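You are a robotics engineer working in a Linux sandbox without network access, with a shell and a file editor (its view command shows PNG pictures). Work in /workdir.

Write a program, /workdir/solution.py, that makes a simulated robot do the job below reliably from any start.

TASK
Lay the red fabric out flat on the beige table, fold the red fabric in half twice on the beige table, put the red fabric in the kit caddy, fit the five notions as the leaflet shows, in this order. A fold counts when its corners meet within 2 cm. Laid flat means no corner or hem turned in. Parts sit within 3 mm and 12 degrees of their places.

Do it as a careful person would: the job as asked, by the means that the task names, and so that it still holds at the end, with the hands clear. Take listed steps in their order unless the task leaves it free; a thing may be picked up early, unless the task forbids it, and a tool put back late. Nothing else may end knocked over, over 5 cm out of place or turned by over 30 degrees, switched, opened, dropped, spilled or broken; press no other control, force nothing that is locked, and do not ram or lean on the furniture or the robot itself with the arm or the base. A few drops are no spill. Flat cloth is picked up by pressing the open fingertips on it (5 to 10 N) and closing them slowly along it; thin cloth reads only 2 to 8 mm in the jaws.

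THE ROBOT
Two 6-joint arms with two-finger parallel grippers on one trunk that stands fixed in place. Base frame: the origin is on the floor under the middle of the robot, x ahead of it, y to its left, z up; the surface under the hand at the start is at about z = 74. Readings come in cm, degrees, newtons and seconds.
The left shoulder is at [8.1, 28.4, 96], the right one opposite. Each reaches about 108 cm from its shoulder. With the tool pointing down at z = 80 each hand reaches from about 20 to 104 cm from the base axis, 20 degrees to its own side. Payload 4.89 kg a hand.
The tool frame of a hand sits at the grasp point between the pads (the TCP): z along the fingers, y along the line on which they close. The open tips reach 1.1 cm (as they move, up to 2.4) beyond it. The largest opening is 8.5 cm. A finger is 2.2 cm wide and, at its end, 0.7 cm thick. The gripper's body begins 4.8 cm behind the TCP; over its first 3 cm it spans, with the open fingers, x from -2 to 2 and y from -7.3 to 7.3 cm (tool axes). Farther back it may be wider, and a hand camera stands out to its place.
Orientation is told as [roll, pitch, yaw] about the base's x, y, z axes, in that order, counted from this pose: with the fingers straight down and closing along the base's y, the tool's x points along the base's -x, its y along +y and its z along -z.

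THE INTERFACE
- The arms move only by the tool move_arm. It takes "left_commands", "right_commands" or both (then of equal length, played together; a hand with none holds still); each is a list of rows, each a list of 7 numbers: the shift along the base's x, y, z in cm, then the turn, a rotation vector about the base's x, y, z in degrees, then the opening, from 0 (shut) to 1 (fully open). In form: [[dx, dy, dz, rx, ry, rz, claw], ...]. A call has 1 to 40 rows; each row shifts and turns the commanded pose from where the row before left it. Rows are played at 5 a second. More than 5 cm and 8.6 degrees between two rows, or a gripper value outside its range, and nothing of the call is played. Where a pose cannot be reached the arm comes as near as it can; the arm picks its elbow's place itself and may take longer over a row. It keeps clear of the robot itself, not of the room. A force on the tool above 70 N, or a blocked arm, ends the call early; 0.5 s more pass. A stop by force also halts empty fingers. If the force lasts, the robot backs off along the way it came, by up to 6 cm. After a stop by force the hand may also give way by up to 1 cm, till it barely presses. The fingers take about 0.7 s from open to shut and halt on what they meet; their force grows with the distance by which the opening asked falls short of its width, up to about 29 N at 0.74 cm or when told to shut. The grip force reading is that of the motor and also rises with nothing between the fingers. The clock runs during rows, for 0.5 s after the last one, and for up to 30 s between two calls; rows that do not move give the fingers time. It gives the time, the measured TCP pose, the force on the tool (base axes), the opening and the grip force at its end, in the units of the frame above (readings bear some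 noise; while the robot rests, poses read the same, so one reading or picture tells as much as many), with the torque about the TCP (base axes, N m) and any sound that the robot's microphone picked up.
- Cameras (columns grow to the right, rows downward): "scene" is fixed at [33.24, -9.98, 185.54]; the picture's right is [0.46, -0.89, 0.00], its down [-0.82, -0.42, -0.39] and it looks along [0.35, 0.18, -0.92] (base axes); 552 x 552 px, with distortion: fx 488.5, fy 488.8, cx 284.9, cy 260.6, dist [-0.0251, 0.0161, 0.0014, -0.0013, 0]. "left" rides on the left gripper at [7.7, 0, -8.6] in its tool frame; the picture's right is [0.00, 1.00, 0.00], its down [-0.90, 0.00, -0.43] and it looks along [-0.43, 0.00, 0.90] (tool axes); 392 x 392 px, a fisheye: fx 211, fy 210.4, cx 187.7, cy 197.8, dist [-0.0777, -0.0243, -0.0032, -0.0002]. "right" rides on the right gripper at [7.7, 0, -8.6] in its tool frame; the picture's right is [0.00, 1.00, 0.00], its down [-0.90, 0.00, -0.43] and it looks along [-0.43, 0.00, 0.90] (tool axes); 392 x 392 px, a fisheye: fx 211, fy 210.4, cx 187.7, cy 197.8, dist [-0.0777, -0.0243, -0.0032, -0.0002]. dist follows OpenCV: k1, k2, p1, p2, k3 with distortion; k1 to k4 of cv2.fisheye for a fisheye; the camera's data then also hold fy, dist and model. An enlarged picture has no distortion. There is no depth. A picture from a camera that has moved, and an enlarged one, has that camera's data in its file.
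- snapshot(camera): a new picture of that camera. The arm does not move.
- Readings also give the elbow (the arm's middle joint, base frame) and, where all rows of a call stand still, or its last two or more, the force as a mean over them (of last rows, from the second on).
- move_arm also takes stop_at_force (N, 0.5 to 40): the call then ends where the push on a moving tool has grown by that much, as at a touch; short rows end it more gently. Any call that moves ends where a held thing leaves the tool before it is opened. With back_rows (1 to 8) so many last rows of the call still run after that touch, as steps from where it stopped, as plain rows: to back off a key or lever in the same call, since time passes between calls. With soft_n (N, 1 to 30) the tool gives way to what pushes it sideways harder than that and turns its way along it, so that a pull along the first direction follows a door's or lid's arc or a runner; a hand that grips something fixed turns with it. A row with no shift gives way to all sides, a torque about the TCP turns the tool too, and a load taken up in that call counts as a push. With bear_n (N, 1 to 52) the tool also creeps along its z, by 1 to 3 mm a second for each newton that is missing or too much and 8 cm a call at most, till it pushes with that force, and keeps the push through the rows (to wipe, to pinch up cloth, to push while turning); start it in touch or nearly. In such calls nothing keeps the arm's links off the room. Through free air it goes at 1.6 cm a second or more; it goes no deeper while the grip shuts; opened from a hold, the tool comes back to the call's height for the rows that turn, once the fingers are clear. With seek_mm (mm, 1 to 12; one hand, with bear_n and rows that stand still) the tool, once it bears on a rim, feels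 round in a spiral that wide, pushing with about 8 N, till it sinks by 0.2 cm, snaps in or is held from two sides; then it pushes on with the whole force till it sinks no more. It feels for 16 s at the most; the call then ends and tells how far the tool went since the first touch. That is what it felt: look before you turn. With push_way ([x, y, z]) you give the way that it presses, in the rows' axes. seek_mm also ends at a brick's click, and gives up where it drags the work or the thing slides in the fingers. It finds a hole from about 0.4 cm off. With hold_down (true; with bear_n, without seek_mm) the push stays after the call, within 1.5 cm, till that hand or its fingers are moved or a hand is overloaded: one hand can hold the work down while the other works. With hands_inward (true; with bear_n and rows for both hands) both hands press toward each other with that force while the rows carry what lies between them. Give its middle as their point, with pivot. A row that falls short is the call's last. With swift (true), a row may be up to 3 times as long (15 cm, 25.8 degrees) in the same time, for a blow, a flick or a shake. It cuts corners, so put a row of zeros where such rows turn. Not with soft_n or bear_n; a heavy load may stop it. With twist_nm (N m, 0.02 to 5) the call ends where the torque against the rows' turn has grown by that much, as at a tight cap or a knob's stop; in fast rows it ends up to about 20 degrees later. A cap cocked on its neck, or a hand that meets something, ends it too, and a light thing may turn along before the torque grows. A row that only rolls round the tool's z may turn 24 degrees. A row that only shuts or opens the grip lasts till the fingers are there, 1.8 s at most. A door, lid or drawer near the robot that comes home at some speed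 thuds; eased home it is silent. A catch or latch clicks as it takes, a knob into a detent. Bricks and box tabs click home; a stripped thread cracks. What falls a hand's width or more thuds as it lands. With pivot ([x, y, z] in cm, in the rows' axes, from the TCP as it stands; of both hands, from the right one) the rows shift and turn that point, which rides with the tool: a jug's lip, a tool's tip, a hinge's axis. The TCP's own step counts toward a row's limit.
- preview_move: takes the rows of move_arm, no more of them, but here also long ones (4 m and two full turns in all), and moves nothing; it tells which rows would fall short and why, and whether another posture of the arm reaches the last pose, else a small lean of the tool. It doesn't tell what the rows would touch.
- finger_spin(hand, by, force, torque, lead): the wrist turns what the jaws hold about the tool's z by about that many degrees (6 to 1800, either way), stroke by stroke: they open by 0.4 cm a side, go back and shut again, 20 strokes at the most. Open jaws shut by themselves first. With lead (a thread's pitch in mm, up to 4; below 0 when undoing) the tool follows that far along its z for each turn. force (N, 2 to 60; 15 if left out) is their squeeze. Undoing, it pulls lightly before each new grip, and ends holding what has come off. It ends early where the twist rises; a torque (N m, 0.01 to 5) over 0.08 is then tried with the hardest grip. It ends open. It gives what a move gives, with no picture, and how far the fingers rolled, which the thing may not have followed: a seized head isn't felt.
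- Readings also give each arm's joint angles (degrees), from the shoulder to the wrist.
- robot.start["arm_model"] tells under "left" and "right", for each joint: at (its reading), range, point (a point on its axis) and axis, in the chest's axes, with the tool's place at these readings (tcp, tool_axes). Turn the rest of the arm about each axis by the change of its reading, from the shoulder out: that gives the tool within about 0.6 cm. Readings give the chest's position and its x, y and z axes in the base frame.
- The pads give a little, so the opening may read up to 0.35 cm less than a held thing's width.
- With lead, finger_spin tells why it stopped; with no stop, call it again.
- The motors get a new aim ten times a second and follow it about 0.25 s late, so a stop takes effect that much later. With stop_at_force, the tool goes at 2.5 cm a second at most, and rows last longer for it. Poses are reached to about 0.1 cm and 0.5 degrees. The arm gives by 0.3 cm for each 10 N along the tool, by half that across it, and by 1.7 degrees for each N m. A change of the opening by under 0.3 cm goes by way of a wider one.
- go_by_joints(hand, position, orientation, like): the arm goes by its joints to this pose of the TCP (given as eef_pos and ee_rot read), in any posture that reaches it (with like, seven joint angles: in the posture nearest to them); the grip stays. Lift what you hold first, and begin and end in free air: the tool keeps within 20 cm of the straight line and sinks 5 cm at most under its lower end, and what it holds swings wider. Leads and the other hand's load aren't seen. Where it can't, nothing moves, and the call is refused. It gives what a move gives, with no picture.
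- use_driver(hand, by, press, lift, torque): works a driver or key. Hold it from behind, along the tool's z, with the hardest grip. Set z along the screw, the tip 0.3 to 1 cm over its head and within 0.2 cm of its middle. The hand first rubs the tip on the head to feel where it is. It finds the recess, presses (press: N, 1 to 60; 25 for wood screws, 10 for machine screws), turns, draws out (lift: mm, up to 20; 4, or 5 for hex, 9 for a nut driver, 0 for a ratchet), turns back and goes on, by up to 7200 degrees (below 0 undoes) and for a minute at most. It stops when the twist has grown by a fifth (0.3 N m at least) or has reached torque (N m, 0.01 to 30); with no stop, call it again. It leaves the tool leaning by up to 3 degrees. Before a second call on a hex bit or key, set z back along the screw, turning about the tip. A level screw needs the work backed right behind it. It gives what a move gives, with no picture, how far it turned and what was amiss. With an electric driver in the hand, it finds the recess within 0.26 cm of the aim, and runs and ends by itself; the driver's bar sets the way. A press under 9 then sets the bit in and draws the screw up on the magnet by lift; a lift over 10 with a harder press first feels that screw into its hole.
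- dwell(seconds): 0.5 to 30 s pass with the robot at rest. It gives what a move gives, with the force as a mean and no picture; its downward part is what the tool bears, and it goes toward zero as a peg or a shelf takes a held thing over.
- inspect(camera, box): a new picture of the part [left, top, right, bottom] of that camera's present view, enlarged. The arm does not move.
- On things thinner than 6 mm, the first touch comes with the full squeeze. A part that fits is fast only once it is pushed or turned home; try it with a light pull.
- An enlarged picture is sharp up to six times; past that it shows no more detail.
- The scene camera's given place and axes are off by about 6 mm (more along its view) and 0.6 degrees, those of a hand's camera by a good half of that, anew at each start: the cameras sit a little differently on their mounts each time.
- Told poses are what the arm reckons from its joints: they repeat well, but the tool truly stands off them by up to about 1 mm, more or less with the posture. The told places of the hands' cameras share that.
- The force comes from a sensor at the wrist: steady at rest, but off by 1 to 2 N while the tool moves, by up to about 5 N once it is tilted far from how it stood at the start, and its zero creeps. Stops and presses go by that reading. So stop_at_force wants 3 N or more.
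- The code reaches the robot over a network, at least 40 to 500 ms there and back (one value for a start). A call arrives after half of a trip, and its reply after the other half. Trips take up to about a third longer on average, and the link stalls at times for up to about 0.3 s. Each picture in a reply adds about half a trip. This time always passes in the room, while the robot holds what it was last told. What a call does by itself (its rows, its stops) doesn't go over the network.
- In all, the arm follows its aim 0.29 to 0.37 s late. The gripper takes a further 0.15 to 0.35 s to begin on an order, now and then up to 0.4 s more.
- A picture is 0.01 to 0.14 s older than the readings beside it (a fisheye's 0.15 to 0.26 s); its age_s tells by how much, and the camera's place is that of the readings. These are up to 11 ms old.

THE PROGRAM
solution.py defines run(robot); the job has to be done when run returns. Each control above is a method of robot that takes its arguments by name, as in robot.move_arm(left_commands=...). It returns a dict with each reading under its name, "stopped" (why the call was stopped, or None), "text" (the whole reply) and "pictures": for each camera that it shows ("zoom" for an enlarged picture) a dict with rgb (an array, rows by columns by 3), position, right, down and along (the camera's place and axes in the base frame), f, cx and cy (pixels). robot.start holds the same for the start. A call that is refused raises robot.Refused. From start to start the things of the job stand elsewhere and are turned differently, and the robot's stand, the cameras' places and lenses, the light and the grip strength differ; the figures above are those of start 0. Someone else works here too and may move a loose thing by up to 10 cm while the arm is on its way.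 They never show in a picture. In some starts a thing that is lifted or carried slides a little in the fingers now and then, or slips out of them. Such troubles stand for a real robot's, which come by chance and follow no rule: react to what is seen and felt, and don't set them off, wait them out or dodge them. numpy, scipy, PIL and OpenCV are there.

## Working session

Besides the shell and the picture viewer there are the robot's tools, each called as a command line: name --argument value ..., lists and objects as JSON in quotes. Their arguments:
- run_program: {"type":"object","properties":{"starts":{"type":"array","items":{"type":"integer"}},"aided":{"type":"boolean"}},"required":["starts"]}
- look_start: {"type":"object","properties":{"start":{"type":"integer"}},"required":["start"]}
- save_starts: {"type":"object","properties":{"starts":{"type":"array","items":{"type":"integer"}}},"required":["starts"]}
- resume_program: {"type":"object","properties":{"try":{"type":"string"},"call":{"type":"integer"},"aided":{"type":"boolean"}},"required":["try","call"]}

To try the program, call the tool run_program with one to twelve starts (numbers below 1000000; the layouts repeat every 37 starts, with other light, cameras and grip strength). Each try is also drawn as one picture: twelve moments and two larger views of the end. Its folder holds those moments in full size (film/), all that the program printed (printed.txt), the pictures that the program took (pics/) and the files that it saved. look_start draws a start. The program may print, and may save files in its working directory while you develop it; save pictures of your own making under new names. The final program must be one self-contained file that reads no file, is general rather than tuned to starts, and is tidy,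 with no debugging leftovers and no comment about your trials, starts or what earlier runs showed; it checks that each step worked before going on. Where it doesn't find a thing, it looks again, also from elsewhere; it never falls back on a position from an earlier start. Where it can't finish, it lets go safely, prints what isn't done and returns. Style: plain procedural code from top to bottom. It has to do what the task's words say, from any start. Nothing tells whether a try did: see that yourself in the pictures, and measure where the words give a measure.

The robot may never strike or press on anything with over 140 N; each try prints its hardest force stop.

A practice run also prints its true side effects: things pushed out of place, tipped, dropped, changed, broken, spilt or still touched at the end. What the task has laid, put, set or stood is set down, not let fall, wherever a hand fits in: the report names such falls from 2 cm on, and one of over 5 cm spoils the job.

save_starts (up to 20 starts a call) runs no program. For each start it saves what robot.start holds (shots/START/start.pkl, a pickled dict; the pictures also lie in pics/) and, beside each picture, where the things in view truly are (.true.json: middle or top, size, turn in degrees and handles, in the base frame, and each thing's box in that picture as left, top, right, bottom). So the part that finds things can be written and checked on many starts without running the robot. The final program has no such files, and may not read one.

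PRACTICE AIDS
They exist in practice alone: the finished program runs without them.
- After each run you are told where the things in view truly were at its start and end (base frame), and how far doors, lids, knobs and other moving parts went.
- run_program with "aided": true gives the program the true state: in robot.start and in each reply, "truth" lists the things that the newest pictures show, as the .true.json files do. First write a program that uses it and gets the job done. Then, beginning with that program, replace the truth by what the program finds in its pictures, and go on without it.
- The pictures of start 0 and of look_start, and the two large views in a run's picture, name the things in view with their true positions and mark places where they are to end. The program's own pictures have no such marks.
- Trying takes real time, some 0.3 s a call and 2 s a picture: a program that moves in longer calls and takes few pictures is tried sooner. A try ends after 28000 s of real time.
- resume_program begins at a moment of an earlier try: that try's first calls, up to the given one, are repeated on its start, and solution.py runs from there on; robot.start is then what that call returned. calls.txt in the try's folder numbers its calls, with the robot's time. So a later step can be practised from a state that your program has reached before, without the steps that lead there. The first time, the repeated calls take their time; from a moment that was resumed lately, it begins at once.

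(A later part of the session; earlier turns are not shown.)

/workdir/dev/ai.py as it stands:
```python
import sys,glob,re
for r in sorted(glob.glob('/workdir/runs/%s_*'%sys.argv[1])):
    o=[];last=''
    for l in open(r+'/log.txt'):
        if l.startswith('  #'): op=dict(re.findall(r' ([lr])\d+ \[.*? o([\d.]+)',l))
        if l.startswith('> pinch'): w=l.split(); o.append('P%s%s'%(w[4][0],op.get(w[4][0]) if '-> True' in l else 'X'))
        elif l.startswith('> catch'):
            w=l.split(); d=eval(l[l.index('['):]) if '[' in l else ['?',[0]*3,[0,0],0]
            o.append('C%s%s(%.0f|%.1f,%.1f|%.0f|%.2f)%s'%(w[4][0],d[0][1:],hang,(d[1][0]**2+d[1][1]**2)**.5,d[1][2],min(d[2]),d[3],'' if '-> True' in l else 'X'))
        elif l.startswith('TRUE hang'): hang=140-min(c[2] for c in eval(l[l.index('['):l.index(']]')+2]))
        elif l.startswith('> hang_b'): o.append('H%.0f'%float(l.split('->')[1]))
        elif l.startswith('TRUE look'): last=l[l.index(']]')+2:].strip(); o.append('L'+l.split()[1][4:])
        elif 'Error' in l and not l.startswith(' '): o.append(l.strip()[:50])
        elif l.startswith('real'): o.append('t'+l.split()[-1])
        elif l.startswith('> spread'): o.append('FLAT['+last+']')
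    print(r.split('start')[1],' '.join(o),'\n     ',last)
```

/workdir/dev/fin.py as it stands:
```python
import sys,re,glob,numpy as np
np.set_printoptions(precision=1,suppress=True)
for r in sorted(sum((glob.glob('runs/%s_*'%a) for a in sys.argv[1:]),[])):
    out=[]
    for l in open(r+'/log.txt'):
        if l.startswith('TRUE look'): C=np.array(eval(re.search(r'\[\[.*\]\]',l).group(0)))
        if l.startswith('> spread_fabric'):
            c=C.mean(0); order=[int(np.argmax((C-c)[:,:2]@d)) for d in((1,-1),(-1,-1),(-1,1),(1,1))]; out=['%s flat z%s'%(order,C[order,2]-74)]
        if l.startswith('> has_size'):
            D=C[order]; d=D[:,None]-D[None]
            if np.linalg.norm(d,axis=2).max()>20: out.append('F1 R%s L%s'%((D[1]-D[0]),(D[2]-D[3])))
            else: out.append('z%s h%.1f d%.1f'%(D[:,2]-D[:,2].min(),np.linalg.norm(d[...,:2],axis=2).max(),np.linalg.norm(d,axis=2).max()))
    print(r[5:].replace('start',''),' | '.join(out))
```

run_program --starts '[74,76,77,78,79,82,83,85,86,87,89,90]' --aided true

```text
start 74: the program ran to its end; ended at 1093 s after 569 calls; force stops 0; side effects: none; picture: runs/055_start74/film.png
truly, at the start (base frame, cm): red fabric middle [61.5, -8.0, 76.2], its own corners [[68.5, -11.7, 77.2], [63.1, 2.4, 74.7], [61.7, -11.8, 78.9], [61.6, -22.7, 74.1]], 20% lying open; beige table top [86.5, 32.0, 74.0], turned 90.0 degrees; kit caddy top [75.3, 35.0, 75.1], turned -90.0 degrees; fabric glue pen middle [48.6, 20.8, 77.9], turned -83.0 degrees; round tape measure middle [50.8, 40.8, 75.4], turned -90.0 degrees; brass thimble middle [60.9, 12.0, 75.1], turned 162.0 degrees; pincushion middle [59.4, 59.6, 76.0], turned 153.0 degrees; chalk liner middle [64.2, 8.1, 77.0], turned -170.0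 degrees; black class mat middle [66.0, 35.0, 74.1], turned -90.0 degrees; kit caddy middle [71.2, 35.0, 76.0], turned -90.0 degrees
truly, at the end (base frame, cm): red fabric middle [75.3, 35.3, 75.5], its own corners [[68.4, 24.9, 75.5], [68.5, 23.9, 75.1], [69.1, 24.2, 75.3], [68.6, 24.5, 75.4]], 26% lying open; beige table top [86.5, 32.0, 74.0], turned 90.0 degrees; kit caddy top [75.4, 35.0, 75.1], turned -90.0 degrees; fabric glue pen middle [60.8, 31.9, 78.7], turned -83.0 degrees; round tape measure middle [60.8, 37.7, 76.2], turned -90.0 degrees; brass thimble middle [60.8, 23.9, 77.3], turned -170.0 degrees; pincushion middle [60.8, 44.8, 77.1], turned 153.0 degrees; chalk liner middle [60.8, 27.8, 78.1], turned -169.0 degrees; black class mat middle [66.0, 35.0, 74.1], turned -90.0 degrees; kit caddy middle [71.2, 35.0, 76.0], turned -90.0 degrees

start 76: the program ran to its end; ended at 936 s after 476 calls; force stops 0; side effects: none; picture: runs/055_start76/film.png
truly, at the start (base frame, cm): red fabric middle [75.7, -6.9, 76.1], its own corners [[82.0, -12.6, 74.3], [79.8, 4.2, 74.6], [79.8, -9.5, 78.6], [69.5, -20.9, 74.1]], 20% lying open; beige table top [96.5, 27.0, 74.0], turned 90.0 degrees; kit caddy top [85.3, 30.0, 75.1], turned -90.0 degrees; fabric glue pen middle [63.1, 55.5, 77.6], turned 55.0 degrees; round tape measure middle [81.3, 8.4, 75.1], turned 39.0 degrees; brass thimble middle [69.3, 54.0, 75.1], turned 105.0 degrees; pincushion middle [60.6, 19.7, 76.3], turned -168.0 degrees; chalk liner middle [65.2, 6.6, 77.0], turned -60.0 degrees; black class mat middle [76.0, 30.0, 74.1], turned -90.0 degrees; kit caddy middle [81.2, 30.0, 76.0], turned -90.0 degrees
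truly, at the end (base frame, cm): red fabric middle [85.6, 29.8, 75.4], its own corners [[78.3, 19.2, 76.2], [78.8, 18.8, 75.1], [78.6, 19.0, 75.2], [78.8, 18.5, 75.7]], 27% lying open; beige table top [96.5, 27.0, 74.0], turned 90.0 degrees; kit caddy top [85.6, 30.0, 75.1], turned -90.0 degrees; fabric glue pen middle [70.9, 27.1, 78.7], turned 55.0 degrees; round tape measure middle [71.0, 32.6, 76.2], turned 36.0 degrees; brass thimble middle [71.0, 19.0, 77.3], turned 113.0 degrees; pincushion middle [71.1, 39.8, 77.1], turned -168.0 degrees; chalk liner middle [71.0, 22.9, 78.1], turned -61.0 degrees; black class mat middle [76.0, 30.0, 74.1], turned -90.0 degrees; kit caddy middle [81.4, 30.0, 76.0], turned -90.0 degrees

start 77: the program ran to its end; ended at 1444 s after 835 calls; force stops 0; side effects: none; picture: runs/055_start77/film.png
truly, at the start (base frame, cm): red fabric middle [64.8, -15.5, 76.2], its own corners [[72.5, -21.1, 74.3], [65.8, -5.2, 74.6], [66.6, -17.5, 78.7], [63.0, -31.8, 74.1]], 21% lying open; beige table top [86.5, 22.0, 74.0], turned 90.0 degrees; kit caddy top [75.3, 25.0, 75.1], turned -90.0 degrees; fabric glue pen middle [50.3, 44.6, 75.0], turned -166.0 degrees; round tape measure middle [50.8, 30.8, 75.4], turned -90.0 degrees; brass thimble middle [52.3, 47.8, 75.1], turned 164.0 degrees; pincushion middle [50.8, 17.9, 76.3], turned -90.0 degrees; chalk liner middle [52.9, 0.9, 77.0], turned 167.0 degrees; kit caddy middle [71.2, 25.0, 76.0], turned -90.0 degrees; black class mat middle [66.0, 25.0, 74.1], turned -90.0 degrees
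truly, at the end (base frame, cm): red fabric middle [75.5, 24.7, 75.5], its own corners [[68.8, 13.7, 75.8], [68.6, 13.4, 75.1], [69.4, 13.4, 75.6], [68.7, 13.6, 75.7]], 25% lying open; beige table top [86.5, 22.0, 74.0], turned 90.0 degrees; kit caddy top [75.6, 25.0, 75.1], turned -90.0 degrees; fabric glue pen middle [61.0, 22.1, 78.7], turned 58.0 degrees; round tape measure middle [61.0, 27.7, 76.2], turned -90.0 degrees; brass thimble middle [60.9, 14.0, 77.3], turned -119.0 degrees; pincushion middle [61.0, 34.8, 77.1], turned -91.0 degrees; chalk liner middle [61.0, 17.9, 78.1], turned -34.0 degrees; black class mat middle [66.0, 25.0, 74.1], turned -90.0 degrees; kit caddy middle [71.4, 25.0, 76.0], turned -90.0 degrees

start 78: the program ran to its end; ended at 882 s after 473 calls; force stops 0; side effects: none; picture: runs/055_start78/film.png
truly, at the start (base frame, cm): red fabric middle [63.1, -21.0, 76.4], its own corners [[69.5, -25.7, 76.4], [61.4, -12.1, 75.1], [65.5, -22.9, 78.6], [64.2, -36.8, 74.1]], 19% lying open; beige table top [91.5, 22.0, 74.0], turned 90.0 degrees; kit caddy top [80.3, 25.0, 75.1], turned -90.0 degrees; fabric glue pen middle [75.8, 43.3, 77.6], turned 174.0 degrees; round tape measure middle [53.4, 39.2, 75.4], turned 87.0 degrees; brass thimble middle [65.5, 1.5, 75.1], turned 153.0 degrees; pincushion middle [51.5, 15.3, 76.3], turned 175.0 degrees; chalk liner middle [53.1, 22.5, 77.3], turned -179.0 degrees; kit caddy middle [76.2, 25.0, 76.0], turned -90.0 degrees; black class mat middle [71.0, 25.0, 74.1], turned -90.0 degrees
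truly, at the end (base frame, cm): red fabric middle [80.0, 25.0, 75.4], its own corners [[73.4, 14.5, 75.8], [73.7, 13.7, 75.4], [73.5, 13.8, 75.5], [73.9, 13.8, 75.6]], 26% lying open; beige table top [91.5, 22.0, 74.0], turned 90.0 degrees; kit caddy top [80.4, 25.0, 75.1], turned -90.0 degrees; fabric glue pen middle [65.6, 22.0, 78.7], turned 173.0 degrees; round tape measure middle [65.8, 27.8, 76.2], turned 88.0 degrees; brass thimble middle [65.6, 14.1, 77.3], turned 158.0 degrees; pincushion middle [65.7, 34.8, 77.1], turned 175.0 degrees; chalk liner middle [65.7, 17.9, 78.1], turned -179.0 degrees; black class mat middle [71.0, 25.0, 74.1], turned -90.0 degrees; kit caddy middle [76.2, 25.0, 76.0], turned -90.0 degrees

start 79: the program ran to its end; ended at 1390 s after 833 calls; force stops 0; side effects: none; picture: runs/055_start79/film.png
truly, at the start (base frame, cm): red fabric middle [72.8, 0.6, 76.4], its own corners [[78.7, -5.5, 74.7], [77.2, 11.6, 74.3], [72.8, -5.3, 79.0], [64.8, -12.8, 74.1]], 20% lying open; beige table top [96.5, 37.0, 74.0], turned 90.0 degrees; kit caddy top [85.3, 40.0, 75.1], turned -90.0 degrees; fabric glue pen middle [58.1, 21.1, 75.0], turned -176.0 degrees; round tape measure middle [58.9, 53.8, 75.4], turned -94.0 degrees; brass thimble middle [74.1, 58.0, 75.1], turned 150.0 degrees; pincushion middle [66.5, 9.0, 76.0], turned 58.0 degrees; chalk liner middle [60.4, 38.7, 77.3], turned -69.0 degrees; black class mat middle [76.0, 40.0, 74.1], turned -90.0 degrees; kit caddy middle [81.2, 40.0, 76.0], turned -90.0 degrees
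truly, at the end (base frame, cm): red fabric middle [85.2, 39.5, 75.6], its own corners [[78.2, 28.7, 75.9], [78.5, 28.1, 75.1], [78.8, 28.4, 75.6], [79.2, 28.4, 75.6]], 26% lying open; beige table top [96.5, 37.0, 74.0], turned 90.0 degrees; kit caddy top [85.3, 40.0, 75.1], turned -90.0 degrees; fabric glue pen middle [70.5, 37.1, 78.7], turned -170.0 degrees; round tape measure middle [70.6, 42.7, 76.2], turned -95.0 degrees; brass thimble middle [70.5, 29.0, 77.3], turned 168.0 degrees; pincushion middle [70.6, 49.8, 77.1], turned 43.0 degrees; chalk liner middle [70.6, 32.8, 78.1], turned -69.0 degrees; black class mat middle [76.0, 40.0, 74.1], turned -90.0 degrees; kit caddy middle [81.1, 40.0, 76.0], turned -90.0 degrees
EXC

start 82: the program ran to its end; ended at 878 s after 446 calls; force stops 0; side effects: none; picture: runs/055_start82/film.png
truly, at the start (base frame, cm): red fabric middle [64.7, -17.1, 76.2], its own corners [[71.7, -20.7, 76.1], [62.6, -6.5, 75.9], [66.2, -20.0, 78.2], [62.7, -33.9, 74.1]], 20% lying open; beige table top [86.5, 27.0, 74.0], turned 90.0 degrees; kit caddy top [75.3, 30.0, 75.1], turned -90.0 degrees; fabric glue pen middle [57.6, 51.7, 77.6], turned 114.0 degrees; round tape measure middle [50.8, 35.8, 75.4], turned -90.0 degrees; brass thimble middle [52.3, 49.6, 75.1], turned 129.0 degrees; pincushion middle [48.6, 20.6, 76.3], turned -22.0 degrees; chalk liner middle [45.7, 44.4, 77.3], turned 100.0 degrees; black class mat middle [66.0, 30.0, 74.1], turned -90.0 degrees; kit caddy middle [71.2, 30.0, 76.0], turned -90.0 degrees
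truly, at the end (base frame, cm): red fabric middle [75.3, 30.1, 75.4], its own corners [[68.6, 19.3, 75.7], [68.8, 19.2, 75.1], [68.6, 19.4, 75.2], [68.8, 18.4, 75.7]], 26% lying open; beige table top [86.5, 27.0, 74.0], turned 90.0 degrees; kit caddy top [75.4, 30.0, 75.1], turned -90.0 degrees; fabric glue pen middle [60.8, 26.9, 78.7], turned 114.0 degrees; round tape measure middle [60.8, 32.7, 76.2], turned -90.0 degrees; brass thimble middle [60.8, 19.0, 77.3], turned 129.0 degrees; pincushion middle [60.8, 39.8, 77.1], turned -22.0 degrees; chalk liner middle [60.8, 23.0, 78.1], turned 101.0 degrees; black class mat middle [66.0, 30.0, 74.1], turned -90.0 degrees; kit caddy middle [71.2, 30.0, 76.0], turned -90.0 degrees

start 83: the program ran to its end; ended at 1425 s after 645 calls; force stops 0; side effects: none; picture: runs/055_start83/film.png
truly, at the start (base frame, cm): red fabric middle [53.2, -10.6, 76.4], its own corners [[60.4, -14.6, 75.0], [51.5, -0.4, 75.9], [52.6, -14.9, 79.1], [56.3, -26.1, 74.5]], 19% lying open; beige table top [81.5, 27.0, 74.0], turned 90.0 degrees; kit caddy top [70.3, 30.0, 75.1], turned -90.0 degrees; fabric glue pen middle [51.5, 3.9, 77.6], turned 109.0 degrees; round tape measure middle [41.2, 40.6, 75.4], turned -107.0 degrees; brass thimble middle [49.1, 28.9, 75.4], turned -84.0 degrees; pincushion middle [43.1, 22.3, 76.3], turned -18.0 degrees; chalk liner middle [60.8, 8.2, 77.0], turned 90.0 degrees; kit caddy middle [66.2, 30.0, 76.0], turned -90.0 degrees; black class mat middle [61.0, 30.0, 74.1], turned -90.0 degrees
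truly, at the end (base frame, cm): red fabric middle [70.6, 30.2, 75.7], its own corners [[63.5, 18.7, 75.1], [64.3, 19.1, 75.3], [63.9, 18.8, 75.1], [63.3, 20.2, 75.2]], 25% lying open; beige table top [81.5, 27.0, 74.0], turned 90.0 degrees; kit caddy top [70.4, 30.0, 75.1], turned -90.0 degrees; fabric glue pen middle [55.8, 27.0, 78.7], turned 108.0 degrees; round tape measure middle [55.8, 32.6, 76.2], turned -104.0 degrees; brass thimble middle [55.8, 19.1, 77.3], turned 6.0 degrees; pincushion middle [55.8, 39.8, 77.1], turned -18.0 degrees; chalk liner middle [55.8, 22.9, 78.1], turned 89.0 degrees; black class mat middle [61.0, 30.0, 74.1], turned -90.0 degrees; kit caddy middle [66.3, 30.0, 76.0], turned -90.0 degrees

start 85: the program ran to its end; ended at 966 s after 496 calls; force stops 0; side effects: none; picture: runs/055_start85/film.png
truly, at the start (base frame, cm): red fabric middle [65.9, -4.6, 76.5], its own corners [[71.4, -10.1, 74.9], [70.6, 6.9, 76.3], [69.0, -8.9, 77.1], [58.1, -18.8, 74.1]], 19% lying open; beige table top [91.5, 32.0, 74.0], turned 90.0 degrees; kit caddy top [80.3, 35.0, 75.1], turned -90.0 degrees; fabric glue pen middle [63.6, 54.7, 77.6], turned -39.0 degrees; round tape measure middle [62.7, 61.7, 75.1], turned -21.0 degrees; brass thimble middle [50.5, 37.8, 75.4], turned 105.0 degrees; pincushion middle [51.1, 27.0, 76.3], turned -139.0 degrees; chalk liner middle [64.1, 13.6, 77.0], turned 80.0 degrees; black class mat middle [71.0, 35.0, 74.1], turned -90.0 degrees; kit caddy middle [76.2, 35.0, 76.0], turned -90.0 degrees
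truly, at the end (base frame, cm): red fabric middle [80.2, 35.1, 75.5], its own corners [[73.4, 24.8, 75.4], [74.1, 23.7, 75.1], [73.9, 23.3, 75.7], [73.6, 24.4, 75.4]], 26% lying open; beige table top [91.5, 32.0, 74.0], turned 90.0 degrees; kit caddy top [80.6, 35.0, 75.1], turned -90.0 degrees; fabric glue pen middle [65.9, 32.0, 78.7], turned -39.0 degrees; round tape measure middle [65.9, 37.8, 76.2], turned -22.0 degrees; brass thimble middle [65.8, 23.9, 77.3], turned 112.0 degrees; pincushion middle [66.0, 44.8, 77.1], turned -140.0 degrees; chalk liner middle [65.8, 27.9, 78.1], turned 79.0 degrees; black class mat middle [71.0, 35.0, 74.1], turned -90.0 degrees; kit caddy middle [76.4, 35.0, 76.0], turned -90.0 degrees

start 86: the program ran to its end; ended at 1075 s after 543 calls; force stops 0; side effects: none; picture: runs/055_start86/film.png
truly, at the start (base frame, cm): red fabric middle [67.4, -7.9, 76.3], its own corners [[72.6, -13.9, 75.8], [69.8, 4.3, 74.2], [68.0, -12.8, 79.3], [63.4, -22.3, 74.1]], 19% lying open; beige table top [91.5, 27.0, 74.0], turned 90.0 degrees; kit caddy top [80.3, 30.0, 75.1], turned -90.0 degrees; fabric glue pen middle [68.7, 5.3, 77.6], turned 121.0 degrees; round tape measure middle [54.7, 40.6, 75.4], turned -54.0 degrees; brass thimble middle [52.6, 52.9, 75.1], turned -92.0 degrees; pincushion middle [52.6, 28.5, 76.3], turned 12.0 degrees; chalk liner middle [62.9, 9.9, 77.0], turned 21.0 degrees; black class mat middle [71.0, 30.0, 74.1], turned -90.0 degrees; kit caddy middle [76.2, 30.0, 76.0], turned -90.0 degrees
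truly, at the end (base frame, cm): red fabric middle [80.1, 30.1, 75.5], its own corners [[73.6, 19.4, 75.7], [73.5, 18.8, 75.1], [73.5, 18.5, 75.2], [73.7, 19.2, 75.5]], 26% lying open; beige table top [91.5, 27.0, 74.0], turned 90.0 degrees; kit caddy top [80.5, 30.0, 75.1], turned -90.0 degrees; fabric glue pen middle [65.9, 27.0, 78.7], turned 121.0 degrees; round tape measure middle [65.8, 32.7, 76.2], turned -55.0 degrees; brass thimble middle [65.8, 18.9, 77.3], turned -92.0 degrees; pincushion middle [65.8, 39.8, 77.1], turned 12.0 degrees; chalk liner middle [65.9, 22.9, 78.1], turned 23.0 degrees; black class mat middle [71.0, 30.0, 74.1], turned -90.0 degrees; kit caddy middle [76.3, 30.0, 76.0], turned -90.0 degrees

start 87: the program ran to its end; ended at 844 s after 483 calls; force stops 0; side effects: none; picture: runs/055_start87/film.png
truly, at the start (base frame, cm): red fabric middle [56.7, -12.3, 76.4], its own corners [[63.1, -17.4, 76.3], [56.0, -0.3, 74.8], [60.0, -13.4, 79.8], [53.1, -27.8, 74.1]], 19% lying open; beige table top [81.5, 27.0, 74.0], turned 90.0 degrees; kit caddy top [70.3, 30.0, 75.1], turned -90.0 degrees; fabric glue pen middle [40.5, 33.5, 77.9], turned -2.0 degrees; round tape measure middle [45.1, 13.5, 75.3], turned 48.0 degrees; brass thimble middle [48.2, 30.8, 75.4], turned 158.0 degrees; pincushion middle [47.2, 37.1, 76.3], turned 103.0 degrees; chalk liner middle [58.3, 53.5, 77.0], turned -129.0 degrees; kit caddy middle [66.2, 30.0, 76.0], turned -90.0 degrees; black class mat middle [61.0, 30.0, 74.1], turned -90.0 degrees
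truly, at the end (base frame, cm): red fabric middle [69.7, 30.2, 75.7], its own corners [[63.4, 19.6, 75.6], [63.8, 18.9, 75.1], [64.4, 19.0, 75.7], [63.5, 19.6, 75.5]], 26% lying open; beige table top [81.5, 27.0, 74.0], turned 90.0 degrees; kit caddy top [70.4, 30.0, 75.1], turned -90.0 degrees; fabric glue pen middle [55.6, 27.0, 78.7], turned -2.0 degrees; round tape measure middle [55.7, 32.6, 76.2], turned 47.0 degrees; brass thimble middle [55.7, 19.1, 77.3], turned -156.0 degrees; pincushion middle [55.7, 39.8, 77.1], turned 100.0 degrees; chalk liner middle [55.7, 22.9, 78.1], turned -124.0 degrees; black class mat middle [61.0, 30.0, 74.1], turned -90.0 degrees; kit caddy middle [66.2, 30.0, 76.0], turned -90.0 degrees

start 89: the program ran to its end; ended at 833 s after 453 calls; force stops 0; side effects: none; picture: runs/055_start89/film.png
truly, at the start (base frame, cm): red fabric middle [64.2, -15.2, 76.4], its own corners [[71.9, -19.9, 74.6], [63.3, -3.8, 74.4], [65.9, -17.8, 77.8], [63.8, -30.4, 74.1]], 20% lying open; beige table top [91.5, 27.0, 74.0], turned 90.0 degrees; kit caddy top [80.3, 30.0, 75.1], turned -90.0 degrees; fabric glue pen middle [56.4, 20.7, 77.9], turned -10.0 degrees; round tape measure middle [55.8, 40.4, 75.4], turned -74.0 degrees; brass thimble middle [50.2, 33.3, 75.4], turned -89.0 degrees; pincushion middle [60.3, -2.3, 76.0], turned -180.0 degrees; chalk liner middle [59.2, 28.6, 77.3], turned -146.0 degrees; black class mat middle [71.0, 30.0, 74.1], turned -90.0 degrees; kit caddy middle [76.2, 30.0, 76.0], turned -90.0 degrees
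truly, at the end (base frame, cm): red fabric middle [79.9, 30.1, 75.5], its own corners [[73.1, 19.7, 76.1], [73.2, 18.5, 75.1], [73.7, 18.9, 75.3], [73.5, 19.4, 76.1]], 25% lying open; beige table top [91.5, 27.0, 74.0], turned 90.0 degrees; kit caddy top [80.3, 30.0, 75.1], turned -90.0 degrees; fabric glue pen middle [65.7, 27.0, 78.7], turned -11.0 degrees; round tape measure middle [65.6, 32.7, 76.2], turned -77.0 degrees; brass thimble middle [65.5, 19.0, 77.3], turned -90.0 degrees; pincushion middle [65.6, 39.9, 77.1], turned 166.0 degrees; chalk liner middle [65.6, 23.0, 78.1], turned -71.0 degrees; black class mat middle [71.0, 30.0, 74.1], turned -90.0 degrees; kit caddy middle [76.2, 30.0, 76.0], turned -90.0 degrees

start 90: the program ran to its end; ended at 1264 s after 597 calls; force stops 0; side effects: none; picture: runs/055_start90/film.png
truly, at the start (base frame, cm): red fabric middle [83.6, -15.5, 76.2], its own corners [[88.9, -21.0, 76.0], [85.4, -6.0, 74.6], [80.5, -19.4, 79.1], [75.9, -30.0, 74.1]], 20% lying open; beige table top [101.5, 22.0, 74.0], turned 90.0 degrees; kit caddy top [90.3, 25.0, 75.1], turned -90.0 degrees; fabric glue pen middle [68.6, 48.8, 77.6], turned 111.0 degrees; round tape measure middle [65.0, 9.2, 75.3], turned -61.0 degrees; brass thimble middle [65.1, 40.6, 75.3], turned 125.0 degrees; pincushion middle [65.8, 17.9, 76.3], turned -90.0 degrees; chalk liner middle [78.6, -1.6, 77.0], turned -139.0 degrees; black class mat middle [81.0, 25.0, 74.1], turned -90.0 degrees; kit caddy middle [86.2, 25.0, 76.0], turned -90.0 degrees
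truly, at the end (base frame, cm): red fabric middle [90.4, 24.8, 75.6], its own corners [[83.9, 13.8, 75.6], [84.6, 13.8, 75.5], [83.6, 13.9, 75.9], [83.8, 13.5, 75.2]], 25% lying open; beige table top [101.5, 22.0, 74.0], turned 90.0 degrees; kit caddy top [90.4, 25.0, 75.1], turned -90.0 degrees; fabric glue pen middle [75.8, 21.9, 78.7], turned 111.0 degrees; round tape measure middle [75.9, 27.6, 76.2], turned -60.0 degrees; brass thimble middle [75.7, 13.9, 77.3], turned 113.0 degrees; pincushion middle [75.7, 34.7, 77.1], turned -91.0 degrees; chalk liner middle [75.8, 17.9, 78.1], turned -140.0 degrees; black class mat middle [81.0, 25.0, 74.1], turned -90.0 degrees; kit caddy middle [86.3, 25.0, 76.0], turned -90.0 degrees
EXC
EXC
EXC
EXC
EXC
```

```bash
cd /workdir; python3 dev/ai.py 055 | grep -v '^  ' | sed -E 's/FLAT\[[^]]*\]/FLAT/g'; python3 dev/fin.py 055
```

```text
74 L#47 L#104 Pr0.20 Cl1(45|0.1,2.0|7|0.16) H49 Cr3(50|1.1,1.4|7|0.16) H49 L#142 Pl0.20 H41 L#160 L#167 L#178 L#197 L#208 L#227 Pr0.20 Pl0.16 H43 L#248 L#255 L#266 L#285 FLAT L#296 L#319 L#332 L#340 L#353 L#361 L#379 L#394 L#401 t1093.2 
76 L#47 L#102 Pr0.19 Cl1(35|4.6,4.8|15|0.16) H43 Cr3(46|1.5,1.4|5|0.16) H49 L#141 Pl0.19 H41 L#159 L#166 L#177 L#196 FLAT L#207 L#220 L#233 L#241 L#254 L#262 L#280 L#294 L#301 t935.9 
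77 L#47 L#85 Pr0.20 Cl1(45|0.6,1.3|6|0.17) H49 Cr3(50|0.8,1.3|4|0.17) H49 L#123 Pl0.24 H41 L#141 L#148 L#159 L#178 FLAT L#189 L#212 L#216 L#227 L#246 FLAT L#257 L#285 L#289 L#300 L#319 FLAT L#330 L#352 L#356 L#367 L#386 FLAT L#397 L#424 L#428 L#439 L#458 FLAT L#469 L#493 L#506 L#514 L#527 L#535 L#553 L#567 L#574 t1444.2 
78 L#47 L#86 Pr0.23 Cl1(48|0.0,1.8|5|0.20) H49 Cr3(51|3.2,2.4|7|0.16) H49 L#124 Pl0.16 H42 L#142 L#149 L#160 L#179 FLAT L#190 L#208 L#221 L#229 L#242 L#250 L#268 L#281 L#288 t881.7 
79 L#47 L#122 L#126 Pr0.20 Cl1(50|0.5,1.4|5|0.20) H49 Cr3(51|1.2,0.8|7|0.17) H49 L#165 Pl0.24 H40 L#182 L#189 L#200 L#204 L#214 L#218 PrX L#228 L#232 L#242 L#246 L#256 L#260 Pl0.24 Pr0.14 H43 L#281 L#288 L#299 L#303 L#313 L#317 Pr0.17 Pl0.20 H42 L#340 L#347 L#358 L#362 L#380 L#384 FLAT L#394 L#398 L#411 L#424 L#428 L#437 L#441 L#454 L#458 L#465 L#469 L#486 L#490 L#504 L#511 RuntimeError: the chalk liner wasn't found t1389.7 
82 L#47 L#70 Pr0.19 Cl1(46|0.6,1.3|5|0.15) H49 Cr3(50|0.7,1.1|6|0.15) H49 L#108 Pl0.25 H41 L#126 L#133 L#144 L#163 FLAT L#174 L#198 L#211 L#219 L#232 L#240 L#258 L#271 L#278 t878.0 
83 L#47 L#100 Pr0.20 Cl1(44|1.2,1.4|8|0.16) H49 Cr3(51|0.1,0.9|7|0.16) H49 L#138 Pl0.16 H41 L#156 L#163 L#174 L#193 L#197 FLAT L#207 L#237 L#250 L#254 Pr0.23 Cl2(45|2.5,1.6|18|0.16) H49 Cr0(49|1.0,0.9|7|0.16) H49 L#292 PlX L#301 Pl0.20 H42 L#319 L#326 L#337 L#356 FLAT L#367 L#397 L#410 L#418 L#431 L#439 L#457 L#470 L#477 t1424.6 
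85 L#47 L#87 Pr0.21 Cl1(53|1.2,0.3|7|0.16) H49 Cr3(52|1.3,2.2|11|0.16) H49 L#125 Pl0.23 H41 L#143 Cr0(48|4.2,0.5|10|0.16) H49 L#164 PrX L#173 Pr0.21 H40 L#191 L#198 L#209 L#228 FLAT L#239 L#253 L#266 L#274 L#287 L#295 L#313 L#327 L#334 t966.2 
86 L#47 L#105 Pr0.21 Cl1(45|2.5,1.6|3|0.16) H49 Cr3(52|0.9,1.4|5|0.16) H49 L#143 Pl0.21 H42 L#161 Cr3(42|1.6,-1.9|16|0.65) H46 L#183 Cr0(51|0.7,1.1|7|0.16) H49 L#204 Pr0.16 H41 L#221 L#228 L#239 L#258 FLAT L#269 L#285 L#289 L#301 L#309 L#322 L#330 L#348 L#362 L#369 t1074.8 
87 L#47 L#85 Pr0.15 Cl1(53|4.3,1.9|6|0.15) H49 Cr3(51|2.1,0.4|7|0.15) H49 L#123 Pl0.24 H43 L#140 L#147 L#158 L#177 FLAT L#188 L#192 L#222 L#235 L#243 L#256 L#264 L#282 L#295 L#302 t843.5 
89 L#47 L#86 Pr0.16 Cl1(46|0.2,1.4|6|0.16) H49 Cr3(50|0.2,2.9|6|0.19) H49 L#124 Pl0.19 H40 L#142 L#149 L#160 L#179 FLAT L#190 L#206 L#219 L#227 L#240 L#248 L#266 L#279 L#286 t832.9 
90 L#47 L#103 PrX L#112 Pr0.19 Cl1(52|2.2,1.9|6|0.15) H49 Cr3(48|1.2,1.9|6|0.15) H49 L#151 PlX L#161 Pl0.19 H24 Cr2(51|2.9,2.2|9|0.15) H49 L#190 Pr0.19 H38 L#209 L#216 L#227 L#246 L#257 L#276 FLAT L#287 L#292 L#303 L#322 FLAT L#333 L#350 L#363 L#371 L#384 L#392 L#411 L#426 L#434 RuntimeError: the caddy wasn't found RuntimeError: the caddy wasn't found RuntimeError: the caddy wasn't found RuntimeError: the caddy wasn't found RuntimeError: the caddy wasn't found t1263.5 
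055_74 [0, 3, 2, 1] flat z[0.1 0.1 0.2 0.2] | F1 R[0.1 0.3 0. ] L[-0.5 -0.4  0.3] | z[0.3 0.2 0.1 0. ] h0.7 d0.7 | z[0.3 0.2 0.1 0. ] h0.7 d0.7 | z[0.3 0.2 0.1 0. ] h0.7 d0.7 | z[0.4 0.3 0.2 0. ] h1.1 d1.1 | z[0.4 0.3 0.2 0. ] h1.1 d1.1
055_76 [0, 3, 2, 1] flat z[0.1 0.4 0.4 0.1] | F1 R[-0.2  0.   0.1] L[ 0.3 -0.4  0. ] | z[1.  0.5 0.  0. ] h0.8 d1.1 | z[1.  0.5 0.  0. ] h0.8 d1.1 | z[1.  0.5 0.  0. ] h0.8 d1.1 | z[1.1 0.6 0.1 0. ] h0.9 d1.3 | z[1.1 0.6 0.1 0. ] h0.9 d1.3
055_77 [0, 3, 2, 1] flat z[0.1 0.1 0.1 0.1] | F1 R[0.5 0.7 0. ] L[-1.   0.   0.5] | z[0.5 0.4 0.3 0. ] h1.1 d1.1 | z[0.5 0.4 0.3 0. ] h1.1 d1.1 | z[0.5 0.4 0.3 0. ] h1.1 d1.1 | z[0.7 0.7 0.6 0. ] h0.9 d1.1 | z[0.7 0.6 0.5 0. ] h0.8 d0.9
055_78 [0, 3, 2, 1] flat z[0.1 0.3 0.1 0.6] | F1 R[0.2 0.4 0.5] L[ 0.3 -0.3  0.1] | z[0.3 0.2 0.  0. ] h0.9 d0.9 | z[0.3 0.2 0.  0. ] h0.9 d0.9 | z[0.3 0.2 0.  0. ] h0.9 d0.9 | z[0.3 0.2 0.  0. ] h0.9 d0.9 | z[0.4 0.2 0.1 0. ] h0.9 d0.9
055_79 [0, 3, 2, 1] flat z[0.1 0.1 0.1 0.1] | F1 R[-0.8  0.4  0.7] L[-0.4 -0.4  0.6] | z[0.6 0.3 0.3 0. ] h0.9 d1.0 | z[0.6 0.3 0.3 0. ] h0.9 d1.0 | z[0.6 0.3 0.3 0. ] h0.9 d1.0 | z[0.9 0.6 0.6 0. ] h1.1 d1.2 | z[0.8 0.5 0.5 0. ] h1.1 d1.1
055_82 [0, 3, 2, 1] flat z[0.1 0.1 0.3 0.1] | F1 R[0.4 0.1 0. ] L[ 0.3 -0.5  0. ] | z[0.5 0.4 0.  0. ] h1.1 d1.2 | z[0.5 0.4 0.  0. ] h1.1 d1.2 | z[0.5 0.4 0.  0. ] h1.1 d1.2 | z[0.6 0.5 0.1 0. ] h1.0 d1.1 | z[0.6 0.6 0.1 0. ] h1.1 d1.2
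055_83 [3, 0, 1, 2] flat z[0.7 0.1 0.1 0.1] | F1 R[0.1 0.1 0.5] L[-0.6 -0.7  0.1] | z[0.2 0.1 0.1 0. ] h1.3 d1.3 | z[0.2 0.1 0.1 0. ] h1.3 d1.3 | z[0.2 0.1 0.1 0. ] h1.3 d1.3 | z[0.2 0.  0.2 0. ] h1.5 d1.5 | z[0.1 0.  0.2 0. ] h1.6 d1.6
055_85 [0, 3, 2, 1] flat z[0.1 0.1 0.1 0.1] | F1 R[-0.1  0.3  0.1] L[0.3 0.  0.4] | z[0.1 0.2 0.4 0. ] h1.6 d1.7 | z[0.1 0.2 0.4 0. ] h1.6 d1.7 | z[0.1 0.2 0.4 0. ] h1.6 d1.7 | z[0.3 0.3 0.7 0. ] h1.6 d1.6 | z[0.3 0.3 0.6 0. ] h1.6 d1.6
055_86 [0, 3, 2, 1] flat z[0.3 0.1 0.5 0.1] | F1 R[0.1 0.8 0.3] L[0.  0.  0.1] | z[0.5 0.3 0.  0. ] h0.7 d0.9 | z[0.5 0.3 0.  0. ] h0.7 d0.9 | z[0.5 0.3 0.  0. ] h0.7 d0.9 | z[0.6 0.3 0.1 0. ] h0.9 d1.0 | z[0.6 0.4 0.1 0. ] h0.9 d1.0
055_87 [0, 3, 2, 1] flat z[0.1 0.5 0.1 0.1] | F1 R[0.2 0.9 0. ] L[-0.7  0.   0.5] | z[0.4 0.3 0.3 0. ] h0.7 d0.8 | z[0.4 0.3 0.3 0. ] h0.7 d0.8 | z[0.4 0.3 0.3 0. ] h0.7 d0.8 | z[0.6 0.5 0.7 0. ] h1.3 d1.3 | z[0.5 0.4 0.6 0. ] h1.2 d1.2
055_89 [0, 3, 2, 1] flat z[0.1 0.1 0.5 0.1] | F1 R[-0.9  1.2  0.1] L[-0.9 -0.3  0.1] | z[0.5 0.3 0.1 0. ] h2.1 d2.1 | z[0.5 0.3 0.1 0. ] h2.1 d2.1 | z[0.5 0.3 0.1 0. ] h2.1 d2.1 | z[1.6 1.1 0.2 0. ] h2.0 d2.3 | z[1.  1.  0.2 0. ] h1.2 d1.6
055_90 [2, 1, 0, 3] flat z[0.1 0.1 1.2 0.1] | F1 R[-1.1  0.5  0.7] L[-0.2 -0.1  0.3] | z[0.6 0.1 0.3 0. ] h0.9 d1.0 | z[0.6 0.1 0.3 0. ] h0.9 d1.0 | z[0.6 0.1 0.3 0. ] h0.9 d1.0 | z[0.6 0.2 0.2 0. ] h1.1 d1.2 | z[0.7 0.3 0.4 0. ] h0.9 d1.0
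```

```bash
cd /workdir && sed -n 45,170p src/b_scene.py; grep -B22 -m1 "RuntimeError: the caddy" runs/055_start90/log.txt | grep -E 'File|^>|preview' | cut -c1-200;  grep -E '^> (find_caddy|sight|insert|sits|seat|fit)' runs/055_start90/log.txt | cut -c1-150 | head -24
```

```text
        if name not in ("thimble", *hidden, *KNOWN["fitted"]):
            spokes = np.array([[*heading(angle), 0] for angle in range(0, 360, 12)])
            rim = above((0, notion["seat"]), STRIP_TOP) + (notion["radius"] + 0.04) * spokes
            edges.append(np.hstack([rim, -spokes, np.zeros((len(rim), 1))]))
    return np.vstack(edges)


def table_edges():
    return np.vstack([outline((0, 40), (0, 1), 0), outline((1, 0), (35, 0), 0)])


def match_edges(picture, edges, pose, span):
    """Where, within span of each edge point, the picture darkens most steeply."""
    points, normals = placed(pose, edges[:, :3]), rpy(yaw=pose[2]).apply(edges[:, 3:6])
    steps = np.arange(-span - 0.3, span + 0.3, 0.02)
    profiles = sample(picture, picture["colour"].mean(-1), points[:, None] + steps[:, None] * normals[:, None])
    fall = -ndimage.gaussian_filter1d(profiles, 3 + 3 * span, order=1) * (abs(steps) < span) / 0.02
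    offset = steps[fall.argmax(1)]
    side_shows = (edges[:, 6] > 0) & (np.sum((picture["position"] - points) * normals, 1) > 0)
    good = in_view(picture, points) & ~side_shows & (fall.max(1) > 15) & (abs(offset) < span - 0.03)
    found = points + offset[:, None] * normals
    pixels = project(picture, found)
    across = (project(picture, found + 0.1 * np.cross(UP, normals)) - pixels) @ [[0, 1], [-1, 0]]
    across /= np.linalg.norm(across, axis=1, keepdims=True) + 1e-9
    return edges[good, :3], pixels[good], across[good]


def fit_edges(pictures, edges, pose, mount, spans, calibrate=False):
    """Refine a thing's pose, and on request the camera's mount, till its edges lie on those seen.

    Gives the pose, the mount and the share of edge points in view that fit.
    """
    def misses(guess, matches):
        seen = [np.sum((project(mounted(picture, guess[3:]), placed(guess, points)) - pixels) * across, 1)
                for picture, (points, pixels, across) in zip(pictures, matches) if len(points)]
        return np.concatenate([*seen, guess[:3] - pose, (guess[3:] - mount) * (1 if calibrate else 1000)])

    guess = np.array([*pose, *mount], float)
    for span in spans:
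        matches = [match_edges(mounted(picture, guess[3:]), edges, guess, span) for picture in pictures]
        guess = least_squares(misses, guess, args=(matches,), loss="cauchy", f_scale=2 * span).x
    shown = sum(in_view(picture, placed(guess, edges[:, :3])).sum() for picture in pictures)
    return guess[:3], guess[3:], np.sum(abs(misses(guess, matches)[:-9]) < 1) / max(shown, 50)


def tinted(colour, tint):
    """Which pixels have that tint."""
    hue, saturation, value = cv2.split(cv2.cvtColor(cv2.GaussianBlur(colour, (0, 0), 1), cv2.COLOR_RGB2HSV))
    return (abs(wrap(hue - tint[0])) < tint[1]) & (saturation > tint[2]) & (saturation * value > 10)


def largest_patch(mask):
    labels, count = ndimage.label(mask)
    return labels == 1 + np.argmax(np.bincount(labels.ravel())[1:]) if count else mask


def spot_caddy(picture):
    """The caddy's rough pose from the largest patch of wood, or None."""
    points = grid((30, -30), (125, 95), STRIP_TOP + 0.5, 0.25)
    wood = ndimage.binary_fill_holes(tinted(sample(picture, picture["colour"], points), WOOD))
    patch = points[largest_patch(ndimage.binary_opening(wood, np.ones((17, 17))))]
    if len(patch) < 300 / 0.25 ** 2:
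        return None
    turn = wrap(cv2.minAreaRect(patch[:, :2].astype(np.float32))[2], 90)
    low, high = np.percentile(rpy(yaw=-turn).apply(patch), (2, 98), axis=0)
    if abs(high[1] - low[1] - 1.92 * HALF_WIDTH) > 2.5:
        return None
    return np.array([*rpy(yaw=turn).apply([low[0] + 3.5, (low[1] + high[1]) / 2, 0])[:2], turn])


def find_caddy(calibrate=False, hidden=()):
    """Find the caddy with the left camera; on request, look from more sides to learn the camera's mount."""
    views = [(0, -4, 12, 90), (0, 11, 12, 90)]
    if calibrate:
        views += [(2, 10, 22, 90), (7, 0, 22, 0), (2, -8, 22, -90), (0, -11, 12, -90), (0, 4, 12, -90)]
    for lookout in ((66, 32), (78, 30), (58, 45), (62, 15)):
        hover("left", above(lookout, 30), rpy())
        pose = spot_caddy(snapshot("left"))
        if pose is None:
            continue
        pictures = []
        for x, y, height, yaw in views:
            hover("left", placed(pose, above((x, y), height)), rpy(yaw=pose[2] + yaw))
            middle, half = ((0, 6.5 * np.sign(y)), 7.5) if height < 15 else ((0, 0), 12)
            pictures.append(close_up("left", placed(pose, above(middle, STRIP_TOP)), (4, half, 0)))
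        pose, mount, share = fit_edges(pictures, caddy_edges(hidden), pose, KNOWN["mount"]["left"],
                                       (1.4, 1.0, 0.6, 0.3, 0.2), calibrate)
        if share > 0.55:
            KNOWN["caddy"], KNOWN["mount"]["left"] = pose, mount
            return
    raise RuntimeError("the caddy wasn't found")


def spot_table_corner(picture):
    """Rough place of the table's front right corner: where the picture first turns bright for good."""
    points = grid(picture["position"][:2] - (40, 45), picture["position"][:2] + (25, 15), 0, 0.25)
    light = np.log(sample(picture, picture["colour"][..., 0], points) + 10)
    corner = []
    for axis in (0, 1):
        rise = ndimage.gaussian_filter1d(light, 1.5, axis, order=1) * in_view(picture, points)
        corner.append(points[0, 0, axis] + 0.25 * np.argmax(np.clip(rise, -0.05, 0.05).sum(1 - axis)))
    return np.array([*corner, 0])


def find_table():
    """Find the table's front and right edges, and learn the right camera's mount from them."""
    views = [((18, 12), 24, 0), ((12, 18), 22, 80), ((8, 14), 12, 80), ((8, 2), 22, -90), ((2, 4), 12, -150)]
    for lookout in ((0, -62), (6, -52), (-8, -70)):
        hover("right", above(KNOWN["caddy"][:2] + lookout, 30), rpy())
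        pose = spot_table_corner(snapshot("right"))
        pictures = []
        for offset, height, yaw in views:
            hover("right", above(pose[:2] + offset, height), rpy(yaw=yaw))
            pictures.append(snapshot("right"))
        pose, mount, share = fit_edges(pictures, table_edges(), pose, np.zeros(6), (2, 1.2, 0.6, 0.3), True)
        if share > 0.7:
            KNOWN["table"], KNOWN["mount"]["right"] = pose[:2], mount
            return
    raise RuntimeError("the table's corner wasn't found")

  File "solution.py", line 1532, in guarded
  File "solution.py", line 1511, in g
  File "solution.py", line 731, in fit_notion
  File "solution.py", line 1511, in g
  File "solution.py", line 716, in sits_in_seat
  File "solution.py", line 1511, in g
  File "solution.py", line 396, in find_caddy
> find_caddy #24 t24 -> None [-10.46, -0.07, -0.05]
> sight_notion #72 t84 chalk liner -> [[78.59, -1.7, 76.03], 0.0] [[-0.01, -0.1, -0.97], 0, None]
> sight_notion #90 t120 tape measure -> [[65.07, 9.23, 75.93], 0.19] [[0.07, 0.03, 0.63], 6, None]
> find_caddy #401 t920 -> None [-10.46, -0.08, -0.05]
> sight_notion #440 t1016 tape measure -> [[63.7, 30.97, 75.94], 0.29] [[-0.0, -0.03, 0.54], 0, None]
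> insert #449 t1040 tape measure 3.21 -> True [1.14, 4.98]
> sight_notion #472 t1064 pincushion -> [[65.87, 17.82, 78.33], 0.29] [[0.07, -0.08, 2.03], 0, None]
> insert #481 t1089 pincushion 3.3 -> True [1.1, 4.79]
> sight_notion #504 t1114 chalk liner -> [[67.69, 24.96, 75.9], 0.3] [[0.09, -0.04, -1.4], 0, None]
> insert #514 t1138 chalk liner 5.0 -> True [1.11, 1.48]
> sight_notion #537 t1164 glue pen -> [[68.61, 48.84, 76.27], 0.0] [[0.01, 0.04, -1.33], 0, None]
> insert #546 t1189 glue pen 5.78 -> True [1.05, 2.01]
> sight_notion #569 t1214 thimble -> [[65.13, 40.42, 75.24], 0.1] [[0.03, -0.18, -0.06], 14, None]
> insert #578 t1242 thimble 2.83 -> True [2.15, 1.75]
```

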